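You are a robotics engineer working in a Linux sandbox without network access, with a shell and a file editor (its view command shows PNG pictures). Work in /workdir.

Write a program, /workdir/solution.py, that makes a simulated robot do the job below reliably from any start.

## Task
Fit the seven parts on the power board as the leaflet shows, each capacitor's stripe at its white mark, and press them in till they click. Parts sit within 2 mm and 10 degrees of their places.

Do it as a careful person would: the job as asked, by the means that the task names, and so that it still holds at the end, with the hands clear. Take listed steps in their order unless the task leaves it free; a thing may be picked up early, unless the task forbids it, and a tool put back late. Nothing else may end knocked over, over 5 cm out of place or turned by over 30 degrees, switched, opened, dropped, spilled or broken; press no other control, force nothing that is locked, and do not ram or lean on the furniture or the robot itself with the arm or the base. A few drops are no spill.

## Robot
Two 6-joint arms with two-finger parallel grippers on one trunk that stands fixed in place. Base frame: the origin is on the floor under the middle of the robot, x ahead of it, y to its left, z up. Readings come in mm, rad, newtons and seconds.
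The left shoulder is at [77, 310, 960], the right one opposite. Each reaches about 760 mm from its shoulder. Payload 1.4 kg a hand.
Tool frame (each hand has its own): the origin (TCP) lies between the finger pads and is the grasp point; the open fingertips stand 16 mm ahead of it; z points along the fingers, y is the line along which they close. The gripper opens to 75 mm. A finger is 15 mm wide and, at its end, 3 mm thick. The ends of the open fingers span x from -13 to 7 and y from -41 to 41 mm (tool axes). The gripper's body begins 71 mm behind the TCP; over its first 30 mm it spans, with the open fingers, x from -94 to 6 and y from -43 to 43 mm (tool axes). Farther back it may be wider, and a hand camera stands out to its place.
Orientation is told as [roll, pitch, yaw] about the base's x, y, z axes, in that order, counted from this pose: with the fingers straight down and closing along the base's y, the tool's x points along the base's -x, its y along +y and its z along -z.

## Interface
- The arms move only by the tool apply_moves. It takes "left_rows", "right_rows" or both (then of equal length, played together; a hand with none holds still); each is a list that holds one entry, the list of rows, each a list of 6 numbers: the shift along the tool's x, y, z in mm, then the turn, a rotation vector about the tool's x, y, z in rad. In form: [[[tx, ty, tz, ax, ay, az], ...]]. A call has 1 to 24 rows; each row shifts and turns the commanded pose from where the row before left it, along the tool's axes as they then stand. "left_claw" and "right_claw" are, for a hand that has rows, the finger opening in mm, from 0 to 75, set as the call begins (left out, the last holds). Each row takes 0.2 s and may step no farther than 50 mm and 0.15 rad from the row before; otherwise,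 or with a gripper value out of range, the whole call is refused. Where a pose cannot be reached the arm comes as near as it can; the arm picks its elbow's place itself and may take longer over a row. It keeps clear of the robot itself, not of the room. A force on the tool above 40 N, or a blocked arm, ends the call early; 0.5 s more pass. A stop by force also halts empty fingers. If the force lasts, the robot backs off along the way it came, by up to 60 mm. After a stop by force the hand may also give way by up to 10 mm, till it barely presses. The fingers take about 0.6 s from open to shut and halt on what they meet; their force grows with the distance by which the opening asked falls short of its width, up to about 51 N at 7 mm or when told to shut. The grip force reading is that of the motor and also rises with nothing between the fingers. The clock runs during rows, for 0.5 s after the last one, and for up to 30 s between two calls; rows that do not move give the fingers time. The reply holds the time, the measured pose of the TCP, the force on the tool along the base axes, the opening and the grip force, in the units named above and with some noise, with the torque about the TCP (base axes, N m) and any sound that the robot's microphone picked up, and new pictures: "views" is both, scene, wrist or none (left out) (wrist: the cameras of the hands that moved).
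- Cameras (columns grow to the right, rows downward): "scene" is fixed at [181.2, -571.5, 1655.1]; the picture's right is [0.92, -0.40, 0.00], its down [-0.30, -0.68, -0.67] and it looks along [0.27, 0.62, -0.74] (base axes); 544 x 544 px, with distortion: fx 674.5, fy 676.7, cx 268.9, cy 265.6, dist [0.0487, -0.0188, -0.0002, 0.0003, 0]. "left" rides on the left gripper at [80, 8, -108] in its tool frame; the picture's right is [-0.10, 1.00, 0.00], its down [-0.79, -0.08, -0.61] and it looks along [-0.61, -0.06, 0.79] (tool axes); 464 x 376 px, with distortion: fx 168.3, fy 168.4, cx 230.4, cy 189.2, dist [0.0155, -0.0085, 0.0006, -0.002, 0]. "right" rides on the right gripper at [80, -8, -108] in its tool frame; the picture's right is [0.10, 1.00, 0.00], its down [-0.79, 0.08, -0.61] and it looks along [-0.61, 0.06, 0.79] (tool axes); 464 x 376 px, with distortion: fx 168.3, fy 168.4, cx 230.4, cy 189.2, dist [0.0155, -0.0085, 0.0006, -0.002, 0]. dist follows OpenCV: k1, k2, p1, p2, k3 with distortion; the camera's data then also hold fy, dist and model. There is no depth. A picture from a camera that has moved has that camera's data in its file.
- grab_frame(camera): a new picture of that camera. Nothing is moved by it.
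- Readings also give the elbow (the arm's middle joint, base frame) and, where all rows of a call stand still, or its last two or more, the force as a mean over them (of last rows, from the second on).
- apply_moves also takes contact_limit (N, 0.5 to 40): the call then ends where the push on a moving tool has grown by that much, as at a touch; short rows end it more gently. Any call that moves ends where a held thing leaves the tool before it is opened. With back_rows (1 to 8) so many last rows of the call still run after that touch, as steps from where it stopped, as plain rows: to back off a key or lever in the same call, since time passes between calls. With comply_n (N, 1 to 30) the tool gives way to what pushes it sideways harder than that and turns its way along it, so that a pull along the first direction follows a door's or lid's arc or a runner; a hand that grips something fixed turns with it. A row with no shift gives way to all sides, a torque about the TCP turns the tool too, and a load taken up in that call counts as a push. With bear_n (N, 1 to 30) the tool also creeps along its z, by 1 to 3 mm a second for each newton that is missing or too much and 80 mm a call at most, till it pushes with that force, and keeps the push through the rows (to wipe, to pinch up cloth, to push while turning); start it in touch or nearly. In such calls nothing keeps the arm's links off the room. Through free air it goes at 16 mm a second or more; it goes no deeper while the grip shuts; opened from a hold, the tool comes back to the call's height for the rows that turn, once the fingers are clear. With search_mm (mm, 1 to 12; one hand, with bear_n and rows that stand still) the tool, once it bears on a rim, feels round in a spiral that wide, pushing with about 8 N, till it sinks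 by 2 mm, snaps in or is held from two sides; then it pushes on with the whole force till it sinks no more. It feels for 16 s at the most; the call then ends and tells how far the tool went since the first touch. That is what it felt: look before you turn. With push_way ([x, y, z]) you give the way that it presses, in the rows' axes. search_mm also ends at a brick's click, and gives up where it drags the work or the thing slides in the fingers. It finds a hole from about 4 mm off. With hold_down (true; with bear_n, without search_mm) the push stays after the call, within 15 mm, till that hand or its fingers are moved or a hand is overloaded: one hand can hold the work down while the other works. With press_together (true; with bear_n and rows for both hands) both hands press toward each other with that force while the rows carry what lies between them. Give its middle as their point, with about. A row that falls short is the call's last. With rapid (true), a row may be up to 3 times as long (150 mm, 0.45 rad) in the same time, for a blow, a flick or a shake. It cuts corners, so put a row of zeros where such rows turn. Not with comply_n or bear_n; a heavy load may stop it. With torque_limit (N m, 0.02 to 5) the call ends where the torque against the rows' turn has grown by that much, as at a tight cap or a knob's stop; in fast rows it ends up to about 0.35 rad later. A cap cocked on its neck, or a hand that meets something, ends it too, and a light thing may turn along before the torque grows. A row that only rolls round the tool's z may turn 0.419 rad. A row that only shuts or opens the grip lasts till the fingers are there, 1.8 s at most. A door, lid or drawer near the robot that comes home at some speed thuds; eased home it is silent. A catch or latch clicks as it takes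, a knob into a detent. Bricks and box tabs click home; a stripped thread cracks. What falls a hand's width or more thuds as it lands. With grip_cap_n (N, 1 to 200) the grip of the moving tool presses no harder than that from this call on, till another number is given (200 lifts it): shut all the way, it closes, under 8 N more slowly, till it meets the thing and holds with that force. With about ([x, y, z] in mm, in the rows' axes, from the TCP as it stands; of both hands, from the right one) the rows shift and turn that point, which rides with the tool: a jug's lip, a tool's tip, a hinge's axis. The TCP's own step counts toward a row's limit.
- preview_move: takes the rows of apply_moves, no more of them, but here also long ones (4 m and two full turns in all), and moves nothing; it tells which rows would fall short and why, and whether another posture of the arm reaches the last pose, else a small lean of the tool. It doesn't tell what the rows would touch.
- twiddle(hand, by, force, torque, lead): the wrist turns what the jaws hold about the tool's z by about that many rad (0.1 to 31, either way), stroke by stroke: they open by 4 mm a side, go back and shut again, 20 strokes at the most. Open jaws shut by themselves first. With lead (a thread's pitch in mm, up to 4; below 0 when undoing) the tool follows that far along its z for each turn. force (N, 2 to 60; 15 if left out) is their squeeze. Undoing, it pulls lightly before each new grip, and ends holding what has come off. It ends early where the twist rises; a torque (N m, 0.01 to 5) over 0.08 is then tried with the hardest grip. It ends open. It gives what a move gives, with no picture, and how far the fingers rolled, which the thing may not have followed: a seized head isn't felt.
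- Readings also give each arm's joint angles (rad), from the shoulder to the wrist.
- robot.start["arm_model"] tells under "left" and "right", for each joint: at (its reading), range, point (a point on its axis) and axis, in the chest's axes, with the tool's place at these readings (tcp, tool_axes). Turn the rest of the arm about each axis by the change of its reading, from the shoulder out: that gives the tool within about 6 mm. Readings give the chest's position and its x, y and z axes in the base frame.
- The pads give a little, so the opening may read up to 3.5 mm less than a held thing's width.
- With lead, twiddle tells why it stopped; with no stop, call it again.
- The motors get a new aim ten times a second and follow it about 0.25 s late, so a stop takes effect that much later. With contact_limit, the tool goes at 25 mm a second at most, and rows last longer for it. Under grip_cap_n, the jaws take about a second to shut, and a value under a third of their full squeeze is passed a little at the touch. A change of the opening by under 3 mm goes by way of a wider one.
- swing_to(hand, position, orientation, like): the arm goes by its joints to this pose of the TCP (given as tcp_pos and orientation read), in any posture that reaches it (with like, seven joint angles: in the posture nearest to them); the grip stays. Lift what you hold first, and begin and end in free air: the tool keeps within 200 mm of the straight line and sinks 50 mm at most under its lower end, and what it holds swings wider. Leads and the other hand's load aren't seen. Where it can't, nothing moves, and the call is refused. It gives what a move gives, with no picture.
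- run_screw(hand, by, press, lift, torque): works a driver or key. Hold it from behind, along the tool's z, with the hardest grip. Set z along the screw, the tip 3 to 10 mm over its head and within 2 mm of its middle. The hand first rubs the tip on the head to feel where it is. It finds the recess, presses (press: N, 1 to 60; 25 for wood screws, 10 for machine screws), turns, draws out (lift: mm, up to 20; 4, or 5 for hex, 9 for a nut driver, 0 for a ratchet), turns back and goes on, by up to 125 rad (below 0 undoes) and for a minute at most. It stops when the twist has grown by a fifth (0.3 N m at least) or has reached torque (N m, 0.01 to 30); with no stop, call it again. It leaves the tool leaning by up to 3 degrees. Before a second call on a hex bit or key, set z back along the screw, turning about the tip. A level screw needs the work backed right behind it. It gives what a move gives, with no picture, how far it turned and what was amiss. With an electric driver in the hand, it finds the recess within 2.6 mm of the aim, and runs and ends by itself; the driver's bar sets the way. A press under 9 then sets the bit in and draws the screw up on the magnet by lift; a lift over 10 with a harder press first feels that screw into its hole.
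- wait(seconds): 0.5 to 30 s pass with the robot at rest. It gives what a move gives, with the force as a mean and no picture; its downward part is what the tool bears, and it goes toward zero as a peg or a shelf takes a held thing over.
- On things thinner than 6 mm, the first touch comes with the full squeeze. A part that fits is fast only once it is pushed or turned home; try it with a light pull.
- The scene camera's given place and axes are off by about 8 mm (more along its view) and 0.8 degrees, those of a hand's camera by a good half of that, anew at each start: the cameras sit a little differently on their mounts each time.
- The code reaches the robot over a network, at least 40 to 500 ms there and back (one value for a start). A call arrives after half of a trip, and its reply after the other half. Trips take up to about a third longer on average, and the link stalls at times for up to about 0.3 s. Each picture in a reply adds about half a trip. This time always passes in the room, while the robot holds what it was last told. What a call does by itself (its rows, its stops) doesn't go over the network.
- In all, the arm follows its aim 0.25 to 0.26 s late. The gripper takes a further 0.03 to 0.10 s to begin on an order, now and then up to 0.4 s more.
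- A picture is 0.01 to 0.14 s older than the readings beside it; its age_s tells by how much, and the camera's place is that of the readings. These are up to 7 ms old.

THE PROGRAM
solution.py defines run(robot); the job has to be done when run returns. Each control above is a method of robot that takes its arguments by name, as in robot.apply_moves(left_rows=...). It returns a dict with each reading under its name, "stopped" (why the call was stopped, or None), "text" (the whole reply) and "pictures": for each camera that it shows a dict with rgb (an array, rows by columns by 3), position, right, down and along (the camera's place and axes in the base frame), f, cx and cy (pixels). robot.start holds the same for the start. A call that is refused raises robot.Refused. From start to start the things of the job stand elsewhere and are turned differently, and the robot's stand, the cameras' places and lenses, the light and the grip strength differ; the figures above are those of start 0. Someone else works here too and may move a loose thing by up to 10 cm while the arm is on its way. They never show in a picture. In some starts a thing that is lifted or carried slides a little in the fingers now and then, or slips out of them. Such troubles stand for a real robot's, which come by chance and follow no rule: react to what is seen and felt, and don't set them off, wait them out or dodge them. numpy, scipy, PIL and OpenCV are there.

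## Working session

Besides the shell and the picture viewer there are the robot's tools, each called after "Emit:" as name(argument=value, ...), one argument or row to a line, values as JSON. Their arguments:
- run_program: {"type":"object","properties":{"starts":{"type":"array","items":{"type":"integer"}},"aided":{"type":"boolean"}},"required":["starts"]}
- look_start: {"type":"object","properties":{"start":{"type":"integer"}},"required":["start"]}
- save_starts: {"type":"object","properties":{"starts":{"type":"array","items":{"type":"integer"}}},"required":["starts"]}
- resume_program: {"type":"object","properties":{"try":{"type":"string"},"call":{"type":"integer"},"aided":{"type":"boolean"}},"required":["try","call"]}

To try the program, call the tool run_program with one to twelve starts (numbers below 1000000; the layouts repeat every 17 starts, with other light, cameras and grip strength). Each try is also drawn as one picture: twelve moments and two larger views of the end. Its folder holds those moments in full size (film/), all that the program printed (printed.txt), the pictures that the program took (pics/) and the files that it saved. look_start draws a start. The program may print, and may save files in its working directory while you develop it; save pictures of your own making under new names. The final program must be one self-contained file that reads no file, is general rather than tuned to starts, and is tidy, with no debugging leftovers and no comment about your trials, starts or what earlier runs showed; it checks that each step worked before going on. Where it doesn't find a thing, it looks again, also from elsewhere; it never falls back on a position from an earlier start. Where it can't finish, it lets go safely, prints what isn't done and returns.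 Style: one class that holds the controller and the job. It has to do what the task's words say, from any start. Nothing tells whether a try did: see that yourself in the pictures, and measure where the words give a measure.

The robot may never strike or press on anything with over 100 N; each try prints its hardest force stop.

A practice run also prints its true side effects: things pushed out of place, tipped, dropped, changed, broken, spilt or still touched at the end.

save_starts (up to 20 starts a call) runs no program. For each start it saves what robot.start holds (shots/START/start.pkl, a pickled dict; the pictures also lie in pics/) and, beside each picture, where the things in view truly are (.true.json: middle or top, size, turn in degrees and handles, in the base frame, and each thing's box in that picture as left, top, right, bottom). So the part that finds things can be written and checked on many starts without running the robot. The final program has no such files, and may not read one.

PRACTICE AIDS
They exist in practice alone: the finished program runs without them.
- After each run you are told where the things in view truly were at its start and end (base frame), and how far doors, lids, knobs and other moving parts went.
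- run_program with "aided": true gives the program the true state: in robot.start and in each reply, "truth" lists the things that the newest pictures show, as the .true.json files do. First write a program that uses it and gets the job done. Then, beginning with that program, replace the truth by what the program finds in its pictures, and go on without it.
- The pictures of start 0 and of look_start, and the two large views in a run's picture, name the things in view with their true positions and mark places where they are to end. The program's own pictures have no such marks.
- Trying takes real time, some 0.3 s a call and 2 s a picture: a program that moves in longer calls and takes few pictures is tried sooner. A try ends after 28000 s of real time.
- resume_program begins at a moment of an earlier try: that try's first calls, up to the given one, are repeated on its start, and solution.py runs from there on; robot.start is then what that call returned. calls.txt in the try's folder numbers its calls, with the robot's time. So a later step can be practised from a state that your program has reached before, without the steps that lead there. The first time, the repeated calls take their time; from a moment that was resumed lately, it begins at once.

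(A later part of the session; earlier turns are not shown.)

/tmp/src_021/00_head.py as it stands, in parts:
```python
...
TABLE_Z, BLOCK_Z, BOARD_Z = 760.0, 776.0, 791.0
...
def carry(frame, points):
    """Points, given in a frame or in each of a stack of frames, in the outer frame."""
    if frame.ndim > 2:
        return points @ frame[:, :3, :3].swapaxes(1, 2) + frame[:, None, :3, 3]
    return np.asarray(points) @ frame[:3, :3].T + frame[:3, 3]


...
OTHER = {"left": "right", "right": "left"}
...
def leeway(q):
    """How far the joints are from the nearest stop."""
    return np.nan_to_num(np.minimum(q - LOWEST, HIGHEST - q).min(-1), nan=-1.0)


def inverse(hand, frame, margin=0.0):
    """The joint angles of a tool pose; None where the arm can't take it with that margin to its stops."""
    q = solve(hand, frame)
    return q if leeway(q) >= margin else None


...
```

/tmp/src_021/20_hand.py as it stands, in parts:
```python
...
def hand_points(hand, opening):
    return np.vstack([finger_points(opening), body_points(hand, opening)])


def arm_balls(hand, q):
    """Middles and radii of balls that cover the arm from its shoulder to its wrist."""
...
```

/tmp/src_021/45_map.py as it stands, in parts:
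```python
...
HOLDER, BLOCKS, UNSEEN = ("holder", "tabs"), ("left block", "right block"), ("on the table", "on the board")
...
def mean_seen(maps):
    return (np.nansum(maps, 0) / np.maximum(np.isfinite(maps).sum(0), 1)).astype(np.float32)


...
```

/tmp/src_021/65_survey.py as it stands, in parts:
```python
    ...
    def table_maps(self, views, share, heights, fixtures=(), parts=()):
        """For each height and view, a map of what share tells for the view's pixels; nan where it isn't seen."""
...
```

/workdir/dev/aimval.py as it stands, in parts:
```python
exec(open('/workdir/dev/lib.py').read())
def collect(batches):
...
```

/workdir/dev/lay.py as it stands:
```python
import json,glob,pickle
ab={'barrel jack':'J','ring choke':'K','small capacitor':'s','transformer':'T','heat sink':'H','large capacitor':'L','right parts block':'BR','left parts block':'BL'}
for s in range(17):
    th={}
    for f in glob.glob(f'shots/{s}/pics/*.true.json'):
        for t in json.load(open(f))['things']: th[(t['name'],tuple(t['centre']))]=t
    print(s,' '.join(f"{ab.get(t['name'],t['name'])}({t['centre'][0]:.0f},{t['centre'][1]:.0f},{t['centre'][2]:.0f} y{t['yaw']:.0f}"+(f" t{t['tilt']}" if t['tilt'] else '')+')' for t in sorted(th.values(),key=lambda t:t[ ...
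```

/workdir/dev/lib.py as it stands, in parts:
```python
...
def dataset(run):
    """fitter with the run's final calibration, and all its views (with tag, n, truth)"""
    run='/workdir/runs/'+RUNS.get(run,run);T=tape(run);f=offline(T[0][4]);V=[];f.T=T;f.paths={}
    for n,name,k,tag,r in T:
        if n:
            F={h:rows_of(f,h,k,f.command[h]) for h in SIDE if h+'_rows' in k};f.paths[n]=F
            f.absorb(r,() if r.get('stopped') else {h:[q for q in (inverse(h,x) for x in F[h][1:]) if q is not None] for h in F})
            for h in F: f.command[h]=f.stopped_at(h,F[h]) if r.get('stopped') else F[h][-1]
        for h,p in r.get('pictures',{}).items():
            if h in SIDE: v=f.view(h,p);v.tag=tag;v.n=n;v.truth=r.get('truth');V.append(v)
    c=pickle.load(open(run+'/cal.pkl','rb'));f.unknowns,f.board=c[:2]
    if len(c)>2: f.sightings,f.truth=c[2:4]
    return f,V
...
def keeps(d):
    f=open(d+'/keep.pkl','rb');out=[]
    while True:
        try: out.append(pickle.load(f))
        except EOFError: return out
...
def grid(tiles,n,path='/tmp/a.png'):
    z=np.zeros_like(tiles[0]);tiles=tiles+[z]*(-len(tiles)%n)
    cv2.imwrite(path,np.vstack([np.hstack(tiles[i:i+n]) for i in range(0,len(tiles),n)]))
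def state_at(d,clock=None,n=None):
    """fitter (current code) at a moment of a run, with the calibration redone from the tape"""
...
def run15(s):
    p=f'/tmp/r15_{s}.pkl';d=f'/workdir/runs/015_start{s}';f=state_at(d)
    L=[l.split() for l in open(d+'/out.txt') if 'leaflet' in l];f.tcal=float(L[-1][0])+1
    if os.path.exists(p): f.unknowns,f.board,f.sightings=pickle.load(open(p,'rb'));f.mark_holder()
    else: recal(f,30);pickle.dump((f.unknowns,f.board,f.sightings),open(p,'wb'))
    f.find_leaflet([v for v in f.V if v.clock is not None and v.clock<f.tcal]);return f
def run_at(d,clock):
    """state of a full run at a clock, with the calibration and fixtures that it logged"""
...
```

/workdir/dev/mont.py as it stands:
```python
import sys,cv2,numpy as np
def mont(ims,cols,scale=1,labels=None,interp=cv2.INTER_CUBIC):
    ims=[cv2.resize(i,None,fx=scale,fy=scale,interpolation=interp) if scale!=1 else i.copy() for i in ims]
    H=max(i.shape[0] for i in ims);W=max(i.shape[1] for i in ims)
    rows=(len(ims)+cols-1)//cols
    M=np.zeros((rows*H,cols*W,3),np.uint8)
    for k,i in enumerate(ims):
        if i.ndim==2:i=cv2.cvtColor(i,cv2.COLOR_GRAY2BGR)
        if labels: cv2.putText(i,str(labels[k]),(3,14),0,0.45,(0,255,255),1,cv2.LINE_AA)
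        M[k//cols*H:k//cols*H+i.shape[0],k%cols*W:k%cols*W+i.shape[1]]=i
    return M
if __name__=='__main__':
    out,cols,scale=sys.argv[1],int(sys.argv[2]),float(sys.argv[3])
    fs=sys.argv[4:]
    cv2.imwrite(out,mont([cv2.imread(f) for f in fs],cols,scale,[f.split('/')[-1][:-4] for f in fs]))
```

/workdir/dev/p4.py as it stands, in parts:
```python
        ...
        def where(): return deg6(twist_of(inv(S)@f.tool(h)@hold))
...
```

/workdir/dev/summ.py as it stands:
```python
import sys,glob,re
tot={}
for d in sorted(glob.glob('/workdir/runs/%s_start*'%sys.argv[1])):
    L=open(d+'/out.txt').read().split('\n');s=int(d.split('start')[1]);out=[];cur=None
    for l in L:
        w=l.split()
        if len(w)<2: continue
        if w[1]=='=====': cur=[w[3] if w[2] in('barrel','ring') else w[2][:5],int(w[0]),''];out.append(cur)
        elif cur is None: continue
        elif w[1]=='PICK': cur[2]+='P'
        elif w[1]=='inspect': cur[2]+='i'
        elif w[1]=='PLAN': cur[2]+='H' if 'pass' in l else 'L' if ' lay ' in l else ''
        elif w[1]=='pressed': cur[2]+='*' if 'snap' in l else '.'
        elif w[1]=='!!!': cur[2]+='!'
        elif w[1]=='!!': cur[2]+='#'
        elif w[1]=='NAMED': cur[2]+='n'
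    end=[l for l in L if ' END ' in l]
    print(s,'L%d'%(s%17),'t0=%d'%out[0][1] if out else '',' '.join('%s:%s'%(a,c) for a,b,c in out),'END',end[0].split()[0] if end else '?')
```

```bash
cd /workdir; cat src/00_head.py | sed -n 1,60p; grep -n "TRUNK_X\|STAND_OFF\|HOVER =" src/*.py | head; ls runs | tail -26; python3 dev/lay.py | head -40
```

```text
"""Fits the seven parts on the power board.

The hands' cameras find the board, whose print also calibrates the arms. Each part is found by fitting
a model of it to the pictures, picked up, passed to the other hand where it lies the wrong way, set
into its holes and pressed home. Lengths are in mm, angles in rad, poses are 4x4 matrices.
"""
import contextlib
import functools
import itertools
import math
import re
from types import SimpleNamespace as Record

import cv2
import numpy as np
from numpy.linalg import inv, norm
from scipy.spatial import ConvexHull
from scipy.spatial.transform import Rotation

cv2.setNumThreads(1)
DEG = math.pi / 180
UP = np.array([0.0, 0.0, 1.0])
TABLE_Z, BLOCK_Z, BOARD_Z = 760.0, 776.0, 791.0
TRUNK_X = 140.0


# ---------------------------------------------------------------- geometry

def turn(vector):
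    return cv2.Rodrigues(np.array(vector, float))[0]


def turn_of(matrix):
    return cv2.Rodrigues(np.ascontiguousarray(matrix[:3, :3]))[0].ravel()


def rot_x(a):
    c, s = math.cos(a), math.sin(a)
    return np.array([[1, 0, 0], [0, c, -s], [0, s, c]])


def rot_y(a):
    c, s = math.cos(a), math.sin(a)
    return np.array([[c, 0, s], [0, 1, 0], [-s, 0, c]])


def rot_z(a):
    c, s = math.cos(a), math.sin(a)
    return np.array([[c, -s, 0], [s, c, 0], [0, 0, 1]])


def pose(rotation=None, place=(0, 0, 0)):
    result = np.eye(4)
    result[:3, 3] = place
    if rotation is not None:
        result[:3, :3] = rotation
    return result


def shift(x=0.0, y=0.0, z=0.0):
src/00_head.py:24:TRUNK_X = 140.0
src/35_grasp.py:6:STAND_OFF, HOVER = 34.0, 45.0
src/50_rig.py:158:        self.straight(hand, self.tool(hand) @ shift(z=-STAND_OFF), **options)
src/60_plan.py:30:                body[..., 0] - TRUNK_X]
src/68_choose.py:37:        costs = self.grasp_costs(hand, frame, grasps[some], APPROACH_ROOM, STAND_OFF, part) + (upward[some, 1] / 0.3) ** 2
src/68_choose.py:76:        spare = np.minimum(corners[..., 2] - BOARD_Z - 45, corners[..., 0] - TRUNK_X - 15) - (45, 35, 15, 20, 5, 45)
src/68_choose.py:77:        costs = self.posture_costs(hand, tools, tools @ shift(z=-STAND_OFF)) + (tools[:, 2, 3] - BOARD_Z - 60) / 150
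src/68_choose.py:90:            aims = [(hand, tools[k])] + [(OTHER[hand], tools[k] @ across @ shift(z=-back)) for back in (0, STAND_OFF)]
src/70_hold.py:163:        self.travel(hand, self.joints_near(hand, target @ shift(z=-STAND_OFF)), views="wrist")
src/70_hold.py:175:            self.straight(hand, target @ shift(z=-STAND_OFF))
017_start1765
019_start16
020_start1768
020_start1769
020_start1770
020_start1771
020_start1772
020_start1775
020_start1776
020_start1777
020_start1779
020_start1781
020_start1782
020_start1783
021_start1785
021_start1787
021_start1790
021_start1791
021_start1792
021_start1793
021_start1794
021_start1795
021_start1796
021_start1797
021_start1799
021_start1801
0 J(505,-135,779 y-86) H(528,220,768 y-111 t108) L(452,-138,790 y-176) BL(446,256,768 y-70) BR(432,-140,768 y-86) K(361,237,782 y45 t95) s(361,-101,773 y-94 t180) s(402,-142,785 y4) T(446,256,786 y-70)
1 J(504,-186,779 y-68) H(517,168,788 y-78) L(454,-205,790 y-158) BL(459,156,768 y-78) BR(436,-213,768 y-68) K(425,163,782 y-66 t95) s(366,-240,785 y-68) s(391,-148,767 y-1 t90) T(459,156,786 y-78)
2 J(510,-281,767 y-157 t90) H(633,166,783 y-173 t90) L(445,-239,790 y-162) BL(554,210,768 y-110) BR(426,-245,768 y-72) K(523,292,766 y35 t95) s(355,-268,785 y-72) s(398,-254,785 y18) T(554,210,786 y-110)
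3 J(548,-123,779 y-70) H(436,271,788 y-79) L(498,-141,790 y-160) BL(377,259,768 y-79) BR(479,-148,768 y-70) K(289,302,766 y76 t95) s(409,-174,785 y-70) s(451,-158,785 y20) T(377,259,786 y-79)
4 J(606,-194,784 y-172) H(389,191,788 y-115) L(560,-201,790 y-162) BL(335,216,768 y-115) BR(541,-208,768 y-72) K(280,240,782 y-24 t95) s(470,-231,785 y-72) s(513,-217,785 y18) T(335,216,786 y-115)
5 J(475,-124,783 y107 t35) H(310,208,768 y85 t108) L(423,-136,790 y-177) BL(448,240,768 y-69) BR(404,-137,768 y-87) K(517,281,782 y-50 t95) s(332,-116,783 y80 t90) s(368,-147,783 y39 t90) T(448,240,786 y-69)
6 J(525,-209,779 y-95) H(563,241,768 y-13 t108) L(494,-151,778 y-91 t180) BL(440,290,768 y-107) BR(452,-202,768 y-95) K(387,306,786 y-107) s(320,-187,766 y-81 t90) s(422,-199,785 y-5) T(440,290,786 y-107)
7 J(467,-93,768 y10 t180) H(373,231,788 y-100) L(440,-138,790 y-170) BL(314,241,768 y-100) BR(420,-142,768 y-80) K(264,241,782 y153 t95) s(346,-154,785 y-80) s(391,-159,782 y-125 t90) T(314,241,786 y-100)
8 J(465,-184,779 y-67) H(501,143,783 y-117 t90) L(416,-204,790 y-157) BL(441,153,768 y-90) BR(398,-211,768 y-67) K(386,153,786 y-90) s(341,-245,782 y113 t90) s(370,-223,785 y23) T(441,153,786 y-90)
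9 J(496,-263,783 y-138 t90) H(569,230,788 y-75) L(446,-219,790 y154) BL(511,214,768 y-75) BR(428,-210,768 y-116) K(458,200,786 y-75) s(360,-177,785 y-116) s(401,-197,785 y-26) T(511,214,786 y-75)
10 J(451,-185,779 y-65) H(421,254,783 y-177 t90) L(454,-258,771 y97 t90) BL(394,241,768 y-60) BR(385,-216,768 y-65) K(347,213,786 y-60) s(317,-248,785 y-65) s(358,-229,785 y25) T(394,240,786 y-61)
11 J(642,-187,783 y24 t90) H(480,289,788 y-63) L(590,-179,790 y176) BL(427,262,768 y-63) K(354,227,782 y-171 t95) s(496,-172,785 y-94) s(541,-175,785 y-4) T(427,262,786 y-63)
12 J(424,-266,779 y-62) H(387,94,783 y75 t90) L(370,-294,787 y-45 t90) BL(322,92,768 y-82) BR(359,-300,768 y-62) K(270,83,782 y-11 t95) s(278,-334,782 y-9 t90) s(317,-314,783 y-73 t90) T(322,92,786 y-82)
13 J(651,-208,779 y-118) H(501,376,769 y-113 t90) L(570,-215,779 y68 t122) BL(397,293,768 y-75) K(344,281,782 y24 t95) s(520,-138,785 y-118) s(560,-160,785 y-28) T(397,293,786 y-75)
14 J(605,-231,779 y-110) H(368,157,768 y76 t108) L(557,-224,787 y-1 t90) BL(324,237,768 y-106) BR(536,-207,768 y-110) K(248,264,782 y-1 t95) s(454,-161,782 y-48 t90) s(541,-152,766 y-60 t90) T(324,237,786 y-106)
15 J(614,-239,768 y-159 t180) H(486,361,783 y9 t90) L(548,-209,790 y-159) BL(421,291,768 y-58) K(375,261,786 y-58) s(460,-243,785 y-69) s(523,-225,782 y-154 t90) T(421,291,786 y-58)
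16 J(494,-244,779 y-76) H(621,211,788 y-84) L(443,-256,790 y-166) BL(562,205,768 y-84) BR(423,-261,768 y-76) K(507,200,786 y-84) s(351,-279,785 y-76) s(394,-268,785 y14) T(562,205,786 y-84)
```

```bash
cd /workdir; cat > /tmp/edge.py <<'E'
exec(open('/workdir/dev/lib.py').read())
tiles=[]
for d in sorted(glob.glob('/workdir/runs/021_start*')):
    L=[l.split() for l in open(d+'/out.txt') if ' leaflet ' in l];tc=float(L[1][0])+1
    f=run_at(d,tc)
    V=[v for v in f.V]
    teal=f.table_maps(V,teal_share,[TABLE_Z],HOLDER)[0]
    seen=np.isfinite(teal).any(0)
    m=mean_seen(teal)
    im=np.dstack([m*255,m*255,np.where(seen,m*255,120)]).astype(np.uint8)
    im=np.ascontiguousarray(im[:,:200])
    for x in (200,300,400): im[::6,int((x-170)/2)]=(0,255,0)
    cv2.putText(im,d[-4:]+' %d'%f.board[0,3],(2,12),0,.45,(0,255,255))
    tiles.append(im)
    pickle.dump((teal,f.board),open('/tmp/teal_%s.pkl'%d[-4:],'wb'))
    del f
grid(tiles,6)
E
timeout 550 python3 /tmp/edge.py
```

```text
(no output)
```

View /tmp/a.png

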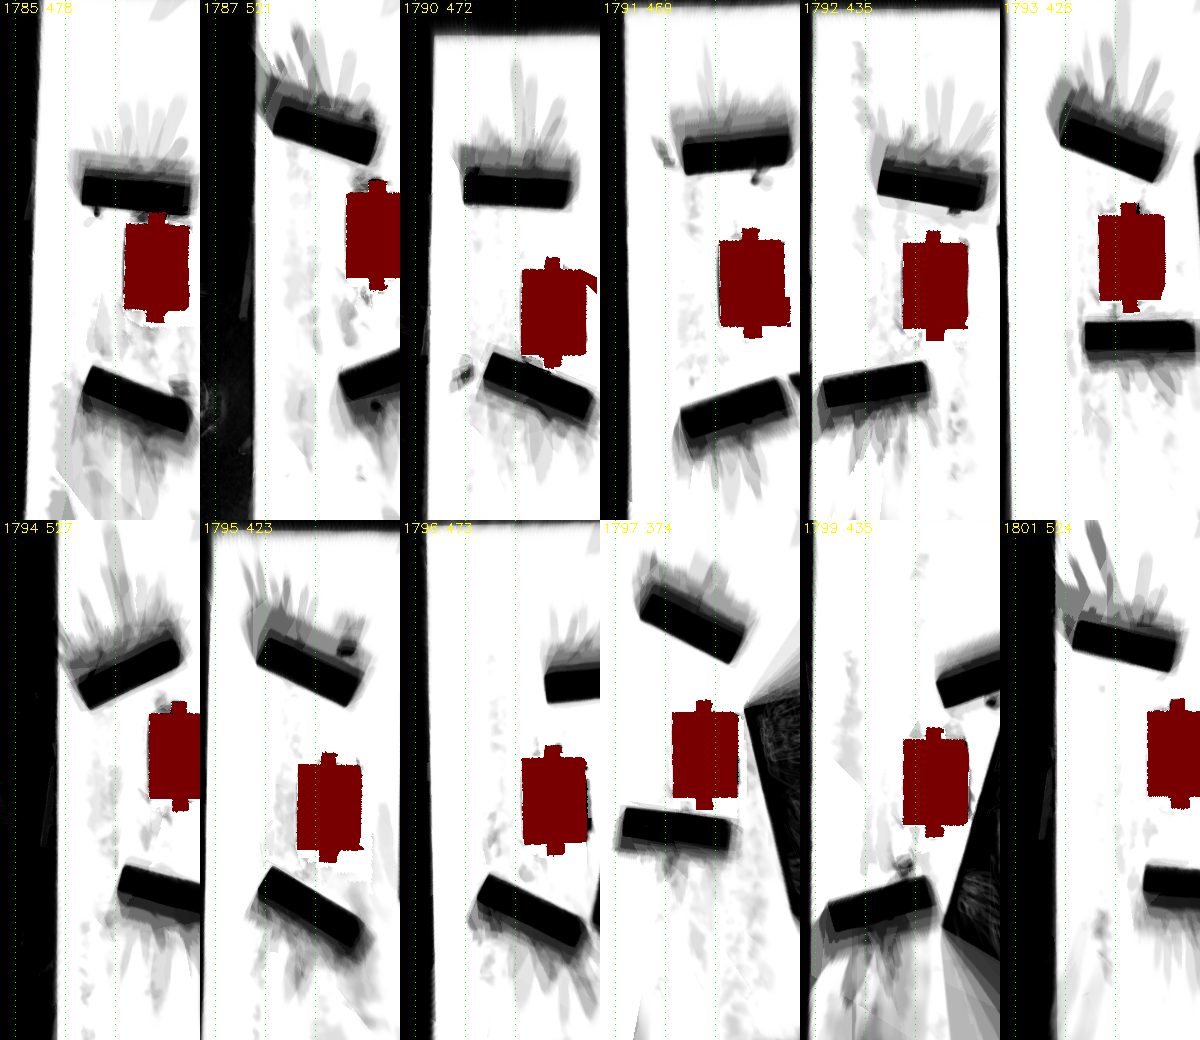

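```bash
cd /workdir; grep -H "slipped" runs/02[01]_*/out.txt runs/017*/out.txt | cut -c1-150; cat > /tmp/slips.py <<'E'
exec(open('/workdir/dev/lib.py').read())
for d in sorted(glob.glob('/workdir/runs/02[01]_start*')):
    lines=open(d+'/out.txt').read().split('\n')
    if not any('slipped' in l for l in lines): continue
    f=state_at(d);T=f.T;K=keeps(d);bx=K[-1][3][0,3]
    for i,l in enumerate(lines):
        if 'slipped' in l and '!!!' in l:
            t=float(l.split()[0]);hand='left' if 'left' in l else 'right';name=l.split('!!! the ')[1].split(' slipped')[0]
            n=min((x for x in T if x[0] and x[1]=='apply_moves' and hand+'_rows' in x[2]),key=lambda x:abs(x[4].get('clock',0)-t))
            P=np.array([F[:3,3] for F in f.paths[n[0]][hand]]);at=np.array(n[4][hand+'_tcp_pos'])
            k=norm(P-at,axis=1).argmin()
            after=None
            for x in T[n[0]+1:]:
                c=[u for u in (x[4].get('truth') or []) if u['name']==name and x[4].get('pictures')]
                if c and x[4].get('clock',1e9)>t+2:
                    after=[np.round(u['centre']) for u in c];break
            print(d[-13:],'bx %.0f'%bx,t,name,hand,'row %d/%d'%(k,len(P)-1),'from',np.round(P[max(k-3,0)]),'at',np.round(at),'->',after)
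    del f,T,K
E
timeout 550 python3 /tmp/slips.py
```

```text
runs/020_start1781/out.txt:281 !!! the ring choke slipped out of the left hand
runs/020_start1781/out.txt:609 !!! the heat sink slipped out of the left hand
runs/020_start1782/out.txt:808 !!! the heat sink slipped out of the right hand
runs/021_start1787/out.txt:255 !!! the barrel jack slipped out of the right hand
runs/021_start1787/out.txt:1926 !!! the small capacitor slipped out of the left hand
runs/021_start1787/out.txt:2017 !!! the small capacitor slipped out of the right hand
runs/021_start1787/out.txt:2241 !!! the small capacitor slipped out of the left hand
runs/021_start1791/out.txt:372 !!! the small capacitor slipped out of the left hand
runs/021_start1791/out.txt:526 !!! the small capacitor slipped out of the left hand
runs/021_start1791/out.txt:1038 !!! the large capacitor slipped out of the left hand
runs/021_start1793/out.txt:330 !!! the small capacitor slipped out of the left hand
runs/021_start1793/out.txt:763 !!! the large capacitor slipped out of the right hand
runs/021_start1793/out.txt:950 !!! the large capacitor slipped out of the right hand
runs/021_start1799/out.txt:846 !!! the heat sink slipped out of the left hand
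runs/021_start1799/out.txt:1252 !!! the large capacitor slipped out of the left hand
runs/021_start1799/out.txt:1360 !!! the large capacitor slipped out of the right hand
runs/021_start1799/out.txt:1467 !!! the large capacitor slipped out of the left hand
runs/017_start1752/out.txt:570 !!! the small capacitor slipped out of the right hand
runs/017_start1755/out.txt:291 !!! the barrel jack slipped out of the right hand
runs/017_start1755/out.txt:428 !!! the barrel jack slipped out of the right hand
runs/017_start1760/out.txt:654 !!! the transformer slipped out of the left hand
runs/017_start1760/out.txt:1077 !!! the transformer slipped out of the left hand
runs/017_start1763/out.txt:270 !!! the ring choke slipped out of the left hand
runs/017_start1763/out.txt:837 !!! the transformer slipped out of the right hand
runs/017_start1764/out.txt:502 !!! the ring choke slipped out of the left hand
runs/017_start1764/out.txt:607 !!! the ring choke slipped out of the right hand
runs/017_start1765/out.txt:312 !!! the barrel jack slipped out of the right hand
runs/017_start1765/out.txt:407 !!! the barrel jack slipped out of the right hand
runs/017_start1765/out.txt:1006 !!! the barrel jack slipped out of the left handTraceback (most recent call last):
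  File "/tmp/slips.py", line 5, in <module>
    f=state_at(d);T=f.T;K=keeps(d);bx=K[-1][3][0,3]
  File "<string>", line 107, in state_at
AttributeError: 'BoardFitter' object has no attribute 'stopped_at'
```

```bash
cd /workdir; sed -i "s/f.stopped_at(h,F\[h\])/f.read_pose(h)/g" dev/lib.py; timeout 550 python3 /tmp/slips.py
```

```text
020_start1781 bx 477 281.0 ring choke left row 7/13 from [372. 147. 833.] at [355.  44. 844.] -> [array([368., 177., 766.])]
020_start1781 bx 477 609.0 heat sink left row 6/24 from [497. 341. 877.] at [503. 292. 864.] -> [array([585., 330., 774.])]
020_start1782 bx 435 808.0 heat sink right row 12/24 from [389.  64. 975.] at [405.  64. 948.] -> [array([475., 132., 767.])]
021_start1787 bx 522 255.0 barrel jack right row 8/22 from [347.  56. 917.] at [336.  34. 902.] -> [array([101., -30., 147.])]
021_start1787 bx 522 1926.0 small capacitor left row 3/6 from [518. -87. 824.] at [518. -84. 864.] -> [array([559., -94., 799.]), array([ 666., -245.,  767.])]
021_start1787 bx 522 2017.0 small capacitor right row 16/16 from [395.  20. 882.] at [369.  30. 880.] -> [array([559., -94., 799.]), array([351.,  24., 767.])]
021_start1787 bx 522 2241.0 small capacitor left row 12/18 from [450.  27. 901.] at [484. -21. 887.] -> [array([559., -94., 799.]), array([449., -17., 767.])]
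021_start1791 bx 469 372.0 small capacitor left row 8/10 from [393.  44. 869.] at [416.  14. 866.] -> [array([381.,  74., 767.]), array([ 422., -199.,  785.])]
021_start1791 bx 469 526.0 small capacitor left row 8/11 from [409.  51. 881.] at [416.  62. 869.] -> [array([351., -58., 767.]), array([ 422., -199.,  785.])]
021_start1791 bx 469 1038.0 large capacitor left row 8/10 from [386.  58. 877.] at [379.  66. 869.] -> [array([378., 116., 771.])]
021_start1793 bx 427 330.0 small capacitor left row 22/24 from [331.  59. 839.] at [327.  68. 852.] -> [array([331.,  47., 767.]), array([ 370., -223.,  785.])]
021_start1793 bx 427 763.0 large capacitor right row 6/16 from [364. -67. 883.] at [402. -33. 882.] -> [array([211., -76., 771.])]
021_start1793 bx 427 950.0 large capacitor right row 9/21 from [263. -40. 851.] at [290. -12. 843.] -> [array([297., -42., 771.])]
021_start1799 bx 435 846.0 heat sink left row 9/24 from [367. -28. 898.] at [380.  -9. 880.] -> [array([353.,  -5., 767.])]
021_start1799 bx 435 1252.0 large capacitor left row 24/24 from [360.  55. 860.] at [346.  65. 856.] -> [array([334.,  66., 771.])]
021_start1799 bx 435 1360.0 large capacitor right row 4/18 from [ 409. -363.  924.] at [ 386. -392.  941.] -> [array([ 395., -300.,  771.])]
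021_start1799 bx 435 1467.0 large capacitor left row 11/22 from [271. -53. 852.] at [220. -36. 862.] -> [array([314., -44., 778.])]
```

```bash
cd /workdir; grep -n "=====\|PICK\|PLAN\|!!\|inspect" runs/021_start1801/out.txt | cut -c1-210 | head -90; python3 dev/summ.py 021
```

```text
47:194 ===== barrel jack 34.00
48:194 PICK barrel jack right 3.30 seat 13.00 54.38 [-0.02  0.   -1.  ]
56:215 PLAN barrel jack right 1.74 seat 58.99775705352247
64:242 ===== ring choke 34.75
65:242 PICK ring choke left 2.75 seat 10.00 113.59 [ 0.06 -0.46 -0.88]
70:252 !!! it isn't clear how the ring choke lies
74:270 PICK ring choke left 2.93 seat 10.00 113.59 [ 0.04 -0.53 -0.85]
76:276 !!! it isn't clear how the ring choke lies
80:287 PICK ring choke left 2.83 seat 10.00 113.59 [ 0.02 -0.5  -0.86]
90:311 PLAN ring choke left 1.51 seat 134.28053787524482
98:330 ===== small capacitor 43.89
99:330 PICK small capacitor right 3.55 seat 13.00 50.07 [ 0.2   0.14 -0.97]
109:367 inspect small capacitor [ 0.9   0.26  0.88 -0.44 -0.97 -3.75] sd [0.52 0.28 0.67 0.67 1.08 2.34] miss 0.20 1238 [-864, -585, -434, -374, -366, -365, -512] [0] [-1.82  0.56 -0.58] vs [-5.  -1.7  2.8] yaw
110:367 PLAN small capacitor right 11.50 lay 54.0193765958673
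111:367 !!! the right hand can't lay the small capacitor down
112:367 PLAN small capacitor right 11.50 lay 54.0193765958673
113:367 !!! the right hand can't lay the small capacitor down
114:367 PLAN small capacitor right 11.50 lay 54.0193765958673
115:367 !!! the right hand can't lay the small capacitor down
116:367 PLAN small capacitor right 11.50 lay 54.0193765958673
117:367 !!! the right hand can't lay the small capacitor down
118:367 PLAN small capacitor right 11.50 lay 54.0193765958673
119:367 !!! the right hand can't lay the small capacitor down
120:367 PLAN small capacitor right 11.50 lay 54.0193765958673
121:367 !!! the right hand can't lay the small capacitor down
122:367 PLAN small capacitor right 11.50 lay 54.0193765958673
123:367 !!! the right hand can't lay the small capacitor down
124:367 PLAN small capacitor right 11.50 lay 54.0193765958673
125:367 !!! the right hand can't lay the small capacitor down
126:367 PLAN small capacitor right 11.50 lay 54.0193765958673
127:367 !!! the right hand can't lay the small capacitor down
128:367 PLAN small capacitor right 11.50 lay 54.0193765958673
129:367 !!! the right hand can't lay the small capacitor down
130:367 PLAN small capacitor right 11.50 lay 54.0193765958673
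131:367 !!! the right hand can't lay the small capacitor down
132:367 PLAN small capacitor right 11.50 lay 54.0193765958673
133:367 !!! the right hand can't lay the small capacitor down
134:367 PLAN small capacitor right 11.50 lay 54.0193765958673
135:367 !!! the right hand can't lay the small capacitor down
139:388 ===== small capacitor 52.83
140:388 PICK small capacitor right 3.20 seat 13.00 50.07 [ 0.04  0.25 -0.97]
148:422 inspect small capacitor [ 0.79 -0.23  0.38  1.04  1.12  2.5 ] sd [0.45 0.19 0.66 0.59 0.87 1.3 ] miss 0.14 1143 [-1091, -758, -446, -519, -565, -533, -462] [0] [-0.47  0.17  0.75] vs [-5.6 -3.4  1.8] ya
149:422 PLAN small capacitor right 1.88 seat 56.8210503873882
157:437 ===== transformer 55.31
158:437 PICK transformer left 3.59 seat 30.00 118.70 [ 0.7   0.08 -0.71]
167:455 PLAN transformer left 1.90 seat 108.12083888445132
175:473 ===== heat sink 56.42
176:473 PICK heat sink left 3.65 seat 24.00 90.09 [ 0.5   0.03 -0.87]
186:492 PLAN heat sink left 2.61 seat 116.58130484193445
200:523 ===== large capacitor 57.47
201:523 PICK large capacitor right 3.14 seat 22.00 76.36 [ 0.12 -0.49 -0.86]
211:562 inspect large capacitor [-0.08  0.35 -0.55  0.47 -0.17  0.77] sd [0.37 0.16 0.5  0.34 0.54 0.65] miss 0.09 4544 [-6821, -6527, -2964, -3056, -3133, -3043, -3041] [0] [ 0.87 -0.06  0.48] vs [-4.  -1.6 -0
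212:562 PLAN large capacitor right 1.70 seat 85.08155150401483
226:601 ===== small capacitor 60.10
229:620 PICK small capacitor right 8.14 seat 13.00 27.57 [-0.05 -0.69 -0.72]
237:660 inspect small capacitor [ 0.29 -0.54 -0.13  7.12 -1.41 -6.83] sd [0.7  0.29 0.96 1.   0.79 0.95] miss 0.13 1132 [-767, -678, -504, -438, -342, -327, -353, -275, -339, -299, -163] [0] [0.04 0.23 1.09] vs
238:660 PLAN small capacitor right 4.43 seat 29.325513557331252
1785 L0 t0=200 jack:P* choke:PiHi.* small:Pii* small:PiiHi* trans:P* heat:PiHi* large:Pi.* END 749
1787 L2 t0=170 jack:P#!i#!!nnnnnnnP!!nnnnnn! choke:PiiiHii* small:Pi* small:Pii#!nPnn!!nnnnnP!nP!nPiHi..#!nP#!nPnn!Piiii!iiHi#!nPiLnPiiiiHi.* trans:P!i*# heat:P END 2618
1790 L5 t0=179 jack:PiLnPiiHi* choke:PiiiHi* small:PiiHi..* small:PiiiiHii* trans:P* heat:PiHi* large:Pi* END 1084
1791 L6 t0=188 jack:P* choke:P* small:PiiiiH#!nPiiiiH#!nPiiiiHi.* small:Pi.* trans:P.* heat:PiHi.* large:PiiiiH#!nPiHi* END 1289
1792 L7 t0=186 jack:PiiiiHii* choke:PiHi* small:PiHi* small:Pi* trans:P* heat:P* large:Pi.* END 784
1793 L8 t0=159 jack:P* choke:P* small:PiiiiH#!nPiiHi* small:Pii* trans:Pii.* heat:PiiHi* large:Pi#!nP#!nPiiiHi* END 1104
1794 L9 t0=181 jack:PiiLnP!nPiHi..* choke:P.* small:Pi* small:Pi* trans:P* heat:P* large:Pi.* END 761
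1795 L10 t0=176 jack:P.* choke:P* small:Pi* small:Pi......!iiii* trans:P* heat:PiiHi* large:PiHi.* END 830
1796 L11 t0=167 jack:PiLnPiiHi.* choke:PiHi* small:Pi* small:Pii.* trans:P* heat:P* large:Pi* END 698
1797 L12 t0=154 jack:P* choke:PiHi.* small:PiiLnPiiiHi* small:PiHi* trans:Pii..* heat:PiHii.* large:PiHi* END 981
1799 L14 t0=240 jack:P* choke:PiiiHii.* small:PiiiHi* small:P!nP!nPi* trans:P* heat:Pn!PiH!iH#!nPiLnPiHi* large:PiH!#!nPiiH#!nPiH#!nPiHi* END 1605
1801 L16 t0=194 jack:P* choke:P!nP!nP* small:PiL!L!L!L!L!L!L!L!L!L!L!L!L! small:Pi* trans:P* heat:P.* large:Pi.* small:nPi* END 687
```

```bash
cd /workdir; grep -H -A2 "!! drive" runs/02[01]_*/out.txt | grep -v "slipped\|anchor" | cut -c1-330 | head -50
```

```text
runs/020_start1770/out.txt:577 !! drive ["left hand out of reach, approached as far as the arm can: row 1 (row 1: the arm can't take that pose from this posture; short by 0.0 mm and 0.052 rad)"]
--
runs/020_start1775/out.txt:132 !! drive ["right hand out of reach, approached as far as the arm can: row 15 (row 15: the arm would meet the robot's body; short by 4.0 mm and 0.0 rad)"]
--
runs/020_start1781/out.txt:279 !! drive ['stopped in row 9 (left hand): the held thing left the tool; the commanded pose is now the measured one']
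--
runs/020_start1781/out.txt:607 !! drive ['stopped in row 8 (left hand): the held thing left the tool; the commanded pose is now the measured one']
--
runs/020_start1782/out.txt:806 !! drive ['heard: thud', 'stopped in row 14 (right hand): the held thing left the tool; the commanded pose is now the measured one']
--
runs/020_start1782/out.txt:876 !! drive ["left hand out of reach, approached as far as the arm can: row 23 (row 23: the arm would meet the robot's body; short by 3.0 mm and 0.035 rad)"]
--
runs/021_start1787/out.txt:227 !! drive ["left hand out of reach, approached as far as the arm can: row 13 (row 13: the arm would meet the robot's body; short by 17.0 mm and 0.105 rad)"]
--
runs/021_start1787/out.txt:254 !! drive ['heard: thud, thud', 'stopped in row 10 (right hand): the held thing left the tool; the commanded pose is now the measured one']
--
runs/021_start1787/out.txt:1102 !! drive ['stopped in row 1 (right hand): the held thing left the tool; the commanded pose is now the measured one']
--
runs/021_start1787/out.txt:1922 !! drive ['stopped in row 4 (left hand): the held thing left the tool; the commanded pose is now the measured one']
--
runs/021_start1787/out.txt:2016 !! drive ['stopped in row 16 (right hand): the held thing left the tool; the commanded pose is now the measured one']
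--
runs/021_start1787/out.txt:2240 !! drive ['stopped in row 14 (left hand): the held thing left the tool; the commanded pose is now the measured one']
--
runs/021_start1787/out.txt:2583 !! drive ["left hand out of reach, approached as far as the arm can: row 1 (row 1: the arm can't take that pose from this posture; short by 0.0 mm and 0.07 rad)"]
--
runs/021_start1791/out.txt:370 !! drive ['stopped in row 10 (left hand): the held thing left the tool; the commanded pose is now the measured one']
--
runs/021_start1791/out.txt:524 !! drive ['stopped in row 10 (left hand): the held thing left the tool; the commanded pose is now the measured one']
--
runs/021_start1791/out.txt:1036 !! drive ['heard: thud', 'stopped in row 10 (left hand): the held thing left the tool; the commanded pose is now the measured one']
--
runs/021_start1793/out.txt:329 !! drive ['stopped in row 24 (left hand): the held thing left the tool; the commanded pose is now the measured one']
--
runs/021_start1793/out.txt:762 !! drive ['stopped in row 8 (right hand): the held thing left the tool; the commanded pose is now the measured one']
--
runs/021_start1793/out.txt:948 !! drive ['stopped in row 11 (right hand): the held thing left the tool; the commanded pose is now the measured one']
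--
runs/021_start1799/out.txt:210 !! drive ["left hand out of reach, approached as far as the arm can: row 2 (row 2: the arm would meet the robot's body; short by 16.0 mm and 0.035 rad)"]
--
runs/021_start1799/out.txt:844 !! drive ['heard: thud', 'stopped in row 11 (left hand): the held thing left the tool; the commanded pose is now the measured one']
--
runs/021_start1799/out.txt:1254 !! drive ['stopped in row 1 (left hand): the held thing left the tool; the commanded pose is now the measured one']
--
runs/021_start1799/out.txt:1358 !! drive ['heard: thud', 'stopped in row 8 (right hand): the held thing left the tool; the commanded pose is now the measured one']
--
runs/021_start1799/out.txt:1465 !! drive ['stopped in row 13 (left hand): the held thing left the tool; the commanded pose is now the measured one']
```

```bash
cd /workdir; sed -n 120,217p src/00_head.py; cat src/20_hand.py; cat > /tmp/body.py <<'E'
exec(open('/workdir/dev/lib.py').read())
for d in ['020_start1775','020_start1782','021_start1787','021_start1799','020_start1770']:
    d='/workdir/runs/'+d
    f=state_at(d);T=f.T
    for n,name,k,tag,r in T:
        m=re.search(r'(left|right) hand out of reach.*?row (\d+)(.*)',r.get('text',''))
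        if m:
            h=m[1];F=f.paths[n][h][int(m[2])];q=inverse(h,F,-.3);o=OTHER[h]
            print(d[-4:],r['clock'],h,m[3][8:90]);print('   tcp',np.round(F[:3,3]),'z',F[:3,2],'x',F[:3,0],'q',q,'leeway %.2f'%leeway(q));b,ra=arm_balls(h,q);print('   wrist',np.round(b[-1]),'body min x',carry(F,hand_points(h,40))[:,0].min().round(),'other',r[o+'_tcp_pos'])
    del f,T
E
timeout 550 python3 /tmp/body.py
```

```text
# Spread and usual value of an arm's unknowns: joint zeros, sag per N m, play, base pose, camera mount.
SPREAD = np.r_[[0.03] * 6, 1e-5, 3e-4, 8e-4, 2e-3, 2e-3, 2e-3, 1e-3, [4e-4] * 5,
               [2.0] * 3, [0.008] * 3, 4.0, 4.0, 8.0, [0.01] * 3]
USUAL = np.r_[[0] * 6, 0, 5e-4, 1.7e-3, 5.5e-3, 6e-3, 6e-3, -2.8e-3, -5e-4, 0, 0, -7e-4, -8e-4, [0] * 12]


def tool_pose(place, yaw=0.0, pitch=0.0, roll=0.0):
    """The fingers point down, then lean forward by pitch, and the whole is turned by yaw."""
    return pose(rot_z(yaw) @ rot_y(-pitch) @ rot_x(roll) @ DOWN, place)


def chain(hand, q):
    """A point on each joint's axis, the axes, and the tool's pose."""
    yaw = rot_z(q[0])
    upper, fore, wrist = yaw @ rot_y(q[1]), yaw @ rot_y(q[1] + q[2] - math.pi / 2), yaw @ rot_y(sum(q[1:4]) - math.pi)
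    shoulder = ROOT[hand] + 20 * yaw[:, 0]
    elbow = shoulder + UPPER_ARM * upper[:, 2]
    knuckle = elbow + fore @ (245, 0, 60)
    centre = knuckle - 74 * wrist[:, 2]
    tool = wrist @ rot_x(q[4]) @ rot_z(q[5]) @ DOWN
    points = np.array([ROOT[hand], shoulder, elbow, knuckle, centre, centre])
    axes = np.array([UP, yaw[:, 1], yaw[:, 1], yaw[:, 1], wrist[:, 0], -tool[:, 2]])
    return points, axes, pose(tool, centre + tool @ WRIST_TO_TCP)


def forward(hand, q):
    return chain(hand, q)[2]


def solve(hand, frames):
    """The joint angles of a tool pose, or of a stack of them, whatever the joints' stops; nan if it is too far."""
    m = np.moveaxis(frames[..., :3, :3] @ DOWN, (-2, -1), (0, 1))
    x, y, z = np.moveaxis(frames[..., :3, 3] - frames[..., :3, :3] @ WRIST_TO_TCP - ROOT[hand], -1, 0)
    yaw = np.arctan2(y, x)
    ahead, aside = np.cos(yaw) * m[0] + np.sin(yaw) * m[1], np.cos(yaw) * m[1] - np.sin(yaw) * m[0]
    pitch = np.arctan2(ahead[2], m[2, 2])
    out, high = np.hypot(x, y) + 74 * np.sin(pitch) - 20, z + 74 * np.cos(pitch)
    bend = (out * out + high * high - UPPER_ARM ** 2 - FOREARM ** 2) / (2 * UPPER_ARM * FOREARM)
    bend = np.arccos(np.where(abs(bend) > 1, np.nan, bend))
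    lean = np.arctan2(out, high) - np.arctan2(FOREARM * np.sin(bend), UPPER_ARM + FOREARM * np.cos(bend))
    elbow = bend + FOREARM_BEND
    return np.stack([yaw, lean, elbow, pitch + math.pi - lean - elbow,
                     -np.arctan2(aside[2], np.hypot(aside[0], aside[1])), np.arctan2(aside[0], aside[1])], -1)


def leeway(q):
    """How far the joints are from the nearest stop."""
    return np.nan_to_num(np.minimum(q - LOWEST, HIGHEST - q).min(-1), nan=-1.0)


def inverse(hand, frame, margin=0.0):
    """The joint angles of a tool pose; None where the arm can't take it with that margin to its stops."""
    q = solve(hand, frame)
    return q if leeway(q) >= margin else None


def jacobian(hand, q, point):
    """How a point on the tool shifts and how the tool turns with each joint."""
    points, axes, _ = chain(hand, q)
    return np.vstack([np.cross(axes, point - points).T, axes.T])


def gravity_torque(hand, q):
    points, axes, tool = chain(hand, q)
    masses = np.array([1.4, 1.0, 0.45, 0.35, 0.55]) * 9.81e-3
    centres = np.array([(points[1] + points[2]) / 2, (points[2] + points[3]) / 2, 0.3 * points[3] + 0.7 * points[4],
                        points[4] + 10 * tool[:3, 2], points[4] + tool[:3, :3] @ (8, 0, 75)])
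    borne = np.triu(np.ones((6, 6)))[:, 1:] * masses
    lever = borne @ centres - borne.sum(1)[:, None] * points
    return lever[:, 0] * axes[:, 1] - lever[:, 1] * axes[:, 0]


def joint_error(hand, unknowns, q, slack):
    """By how much the links stand off their motors' readings."""
    return unknowns[:6] + unknowns[6:12] * gravity_torque(hand, q) + unknowns[12:18] * slack


def base_error(hand, unknowns):
    return pose(None, ROOT[hand]) @ twist(unknowns[18:24]) @ pose(None, -ROOT[hand])


def true_pose(hand, unknowns, q, slack):
    return base_error(hand, unknowns) @ forward(hand, q + joint_error(hand, unknowns, q, slack))


def joint_line(hand, start, end, step=45.0, angle=0.14):
    """Joint angles along the straight way in joint space, near enough to each other for one row each."""
    count = max(1, math.ceil(abs(end - start).max() / angle))
    while True:
        way = [start + (end - start) * k / count for k in range(count + 1)]
        frames = [forward(hand, q) for q in way]
        longest = max(max(norm(a[:3, 3] - b[:3, 3]) / step, norm(turn_of(a[:3, :3].T @ b[:3, :3])) / angle)
                      for a, b in zip(frames, frames[1:]))
        if longest <= 1:
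            return way[1:]
        count = max(count + 1, int(count * longest))


# ---------------------------------------------------------------- the hand's shape, in its tool frame

TIP_Z, FLAT_X, PALM_Z = 15.5, 6.5, -62.0
FINGER_Z = np.array([PALM_Z, -52, -40, -30, -19, -9, 0, 6, 11, TIP_Z])
FINGER_BACK = np.array([-97, -82, -61, -49, -38, -28.5, -20, -14.5, -10, -5.5])
FINGER_THICK = np.array([23.5, 23.5, 19, 15, 10.5, 7, 4.7, 3.7, 3.2, 2.8])


def outside(*beyond):
    """The distance from a shape, given how far a point lies beyond its bounds in ways square to each other."""
    farthest = functools.reduce(np.maximum, beyond)
    return np.where(farthest > 0, np.sqrt(sum(np.maximum(part, 0) ** 2 for part in beyond)), farthest)


def box_distance(points, half):
    return outside(*(abs(points[..., k]) - half[k] for k in range(len(half))))


def box_points(half, spacing):
    """Points on the faces of a box about the origin."""
    grid = np.array(list(itertools.product(*(np.linspace(-h, h, math.ceil(2 * h / spacing) + 1) for h in half))))
    return grid[box_distance(grid, np.array(half)) > -1e-6]


def hand_boxes(hand, opening):
    """Middles and half sizes of the palm, the motor, the camera's stalk and the camera."""
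    side = SIDE[hand]
    return (np.array([(-45, 0, -82), (-44, 0, -150), (28, 4 * side, -118), (81, 8 * side, -114)], float),
            np.array([(52, max(46, opening / 2 + 24), 20), (29, 29, 50), (45, 9, 7), (15, 12, 15)], float))


def off_pad(x, z):
    """How far a point lies outside the outline of the fingers, seen along the line that they close on."""
    along = np.maximum(np.maximum(z - TIP_Z, PALM_Z - z), (np.interp(z, FINGER_Z, FINGER_BACK) - x) * 0.72)
    return outside(along, x - FLAT_X)


def pad_share(x, z):
    """How well the fingers hold at a point."""
    return np.clip((-off_pad(x, z) - 0.3) / 2.5, 0, 1)


def finger_distance(points, opening, stroke=0.0):
    """Distance of points from the fingers, with the room that each sweeps when it opens by a further stroke."""
    x, y, z = points[..., 0], abs(points[..., 1]) - opening / 2, points[..., 2]
    return outside(off_pad(x, z), np.maximum(-y, (y - stroke - np.interp(z, FINGER_Z, FINGER_THICK)) * 0.95))


def body_distance(points, hand, opening):
    return np.min([box_distance(points - middle, half) for middle, half in zip(*hand_boxes(hand, opening))], 0)


def hand_distance(points, hand, opening):
    return np.minimum(finger_distance(points, opening), body_distance(points, hand, opening))


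def finger_points(opening, stroke=0.0):
    x = FLAT_X + (FINGER_BACK - FLAT_X) * np.array([0, 0.33, 0.67, 1])[:, None, None]
    y = (opening / 2 + (FINGER_THICK + stroke) * np.array([0, 1, 0, 1])[:, None]) * np.array([1, 1, -1, -1])[:, None]
    return np.stack(np.broadcast_arrays(x, y, FINGER_Z), -1).reshape(-1, 3)


@functools.lru_cache(None)
def body_points(hand, opening):
    return np.vstack([middle + box_points(half, 36) for middle, half in zip(*hand_boxes(hand, opening))])


@functools.lru_cache(None)
def hand_points(hand, opening):
    return np.vstack([finger_points(opening), body_points(hand, opening)])


def arm_balls(hand, q):
    """Middles and radii of balls that cover the arm from its shoulder to its wrist."""
    _, shoulder, elbow, knuckle, wrist, _ = chain(hand, q)[0]
    middles = np.vstack([np.linspace(shoulder, elbow, 5), np.linspace(elbow, knuckle, 6)[1:],
                         (knuckle + wrist) / 2, wrist])
    return middles, np.array([55, 50, 50, 50, 62, 58, 52, 48, 46, 48, 48, 44.0])


1775 131.6 right : the arm would meet the robot's body; short by 4.0 mm and 0.0 rad)
   tcp [226. -21. 861.] z [-0.13  0.91 -0.39] x [-0.82 -0.32 -0.47] q [ 0.57  0.24  2.6  -0.46  0.99 -0.32] leeway 0.43
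   wrist [ 283. -158.  948.] body min x 157.0 other [267.2, 400.0, 962.3]
1782 876.5 left : the arm would meet the robot's body; short by 3.0 mm and 0.035 rad)
   tcp [264. 128. 840.] z [ 0.12 -0.87 -0.48] x [-0.93  0.08 -0.36] q [-0.14  0.18  2.67 -0.16 -1.    0.1 ] leeway 0.36
   wrist [285. 269. 936.] body min x 158.0 other [263.8, -400.8, 960.4]
1787 226.7 left : the arm would meet the robot's body; short by 17.0 mm and 0.105 rad)
   tcp [194. 240. 819.] z [-0.32 -0.48 -0.82] x [-0.25  0.87 -0.42] q [-0.1   0.09  2.51  0.86 -0.53 -1.39] leeway 0.52
   wrist [258. 281. 974.] body min x 167.0 other [359.0, 95.9, 939.7]
1787 2582.6 left  the arm can't take that pose from this posture; short by 0.0 mm and 0.07 rad)
   tcp [531. -56. 810.] z [ 0.7  -0.01 -0.72] x [-0.72  0.01 -0.7 ] q [-0.74  1.    1.13  0.38  0.48  0.57] leeway 0.74
   wrist [447. -55. 960.] body min x 372.0 other [262.9, -399.7, 960.9]
1799 210.2 left  the arm would meet the robot's body; short by 16.0 mm and 0.035 rad)
   tcp [282. 282. 839.] z [ 0.51  0.53 -0.68] x [-0.45 -0.51 -0.74] q [-0.49 -0.22  2.73  0.34  0.79  1.2 ] leeway 0.30
   wrist [216. 217. 984.] body min x 158.0 other [264.9, -400.9, 959.9]
1770 577.0 left  the arm can't take that pose from this posture; short by 0.0 mm and 0.052 rad)
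   tcp [531. -57. 809.] z [ 0.71  0.   -0.71] x [-0.71 -0.   -0.71] q [-0.75  1.01  1.13  0.37  0.5   0.58] leeway 0.74
   wrist [445. -58. 958.] body min x 372.0 other [262.8, -400.1, 962.1]
```

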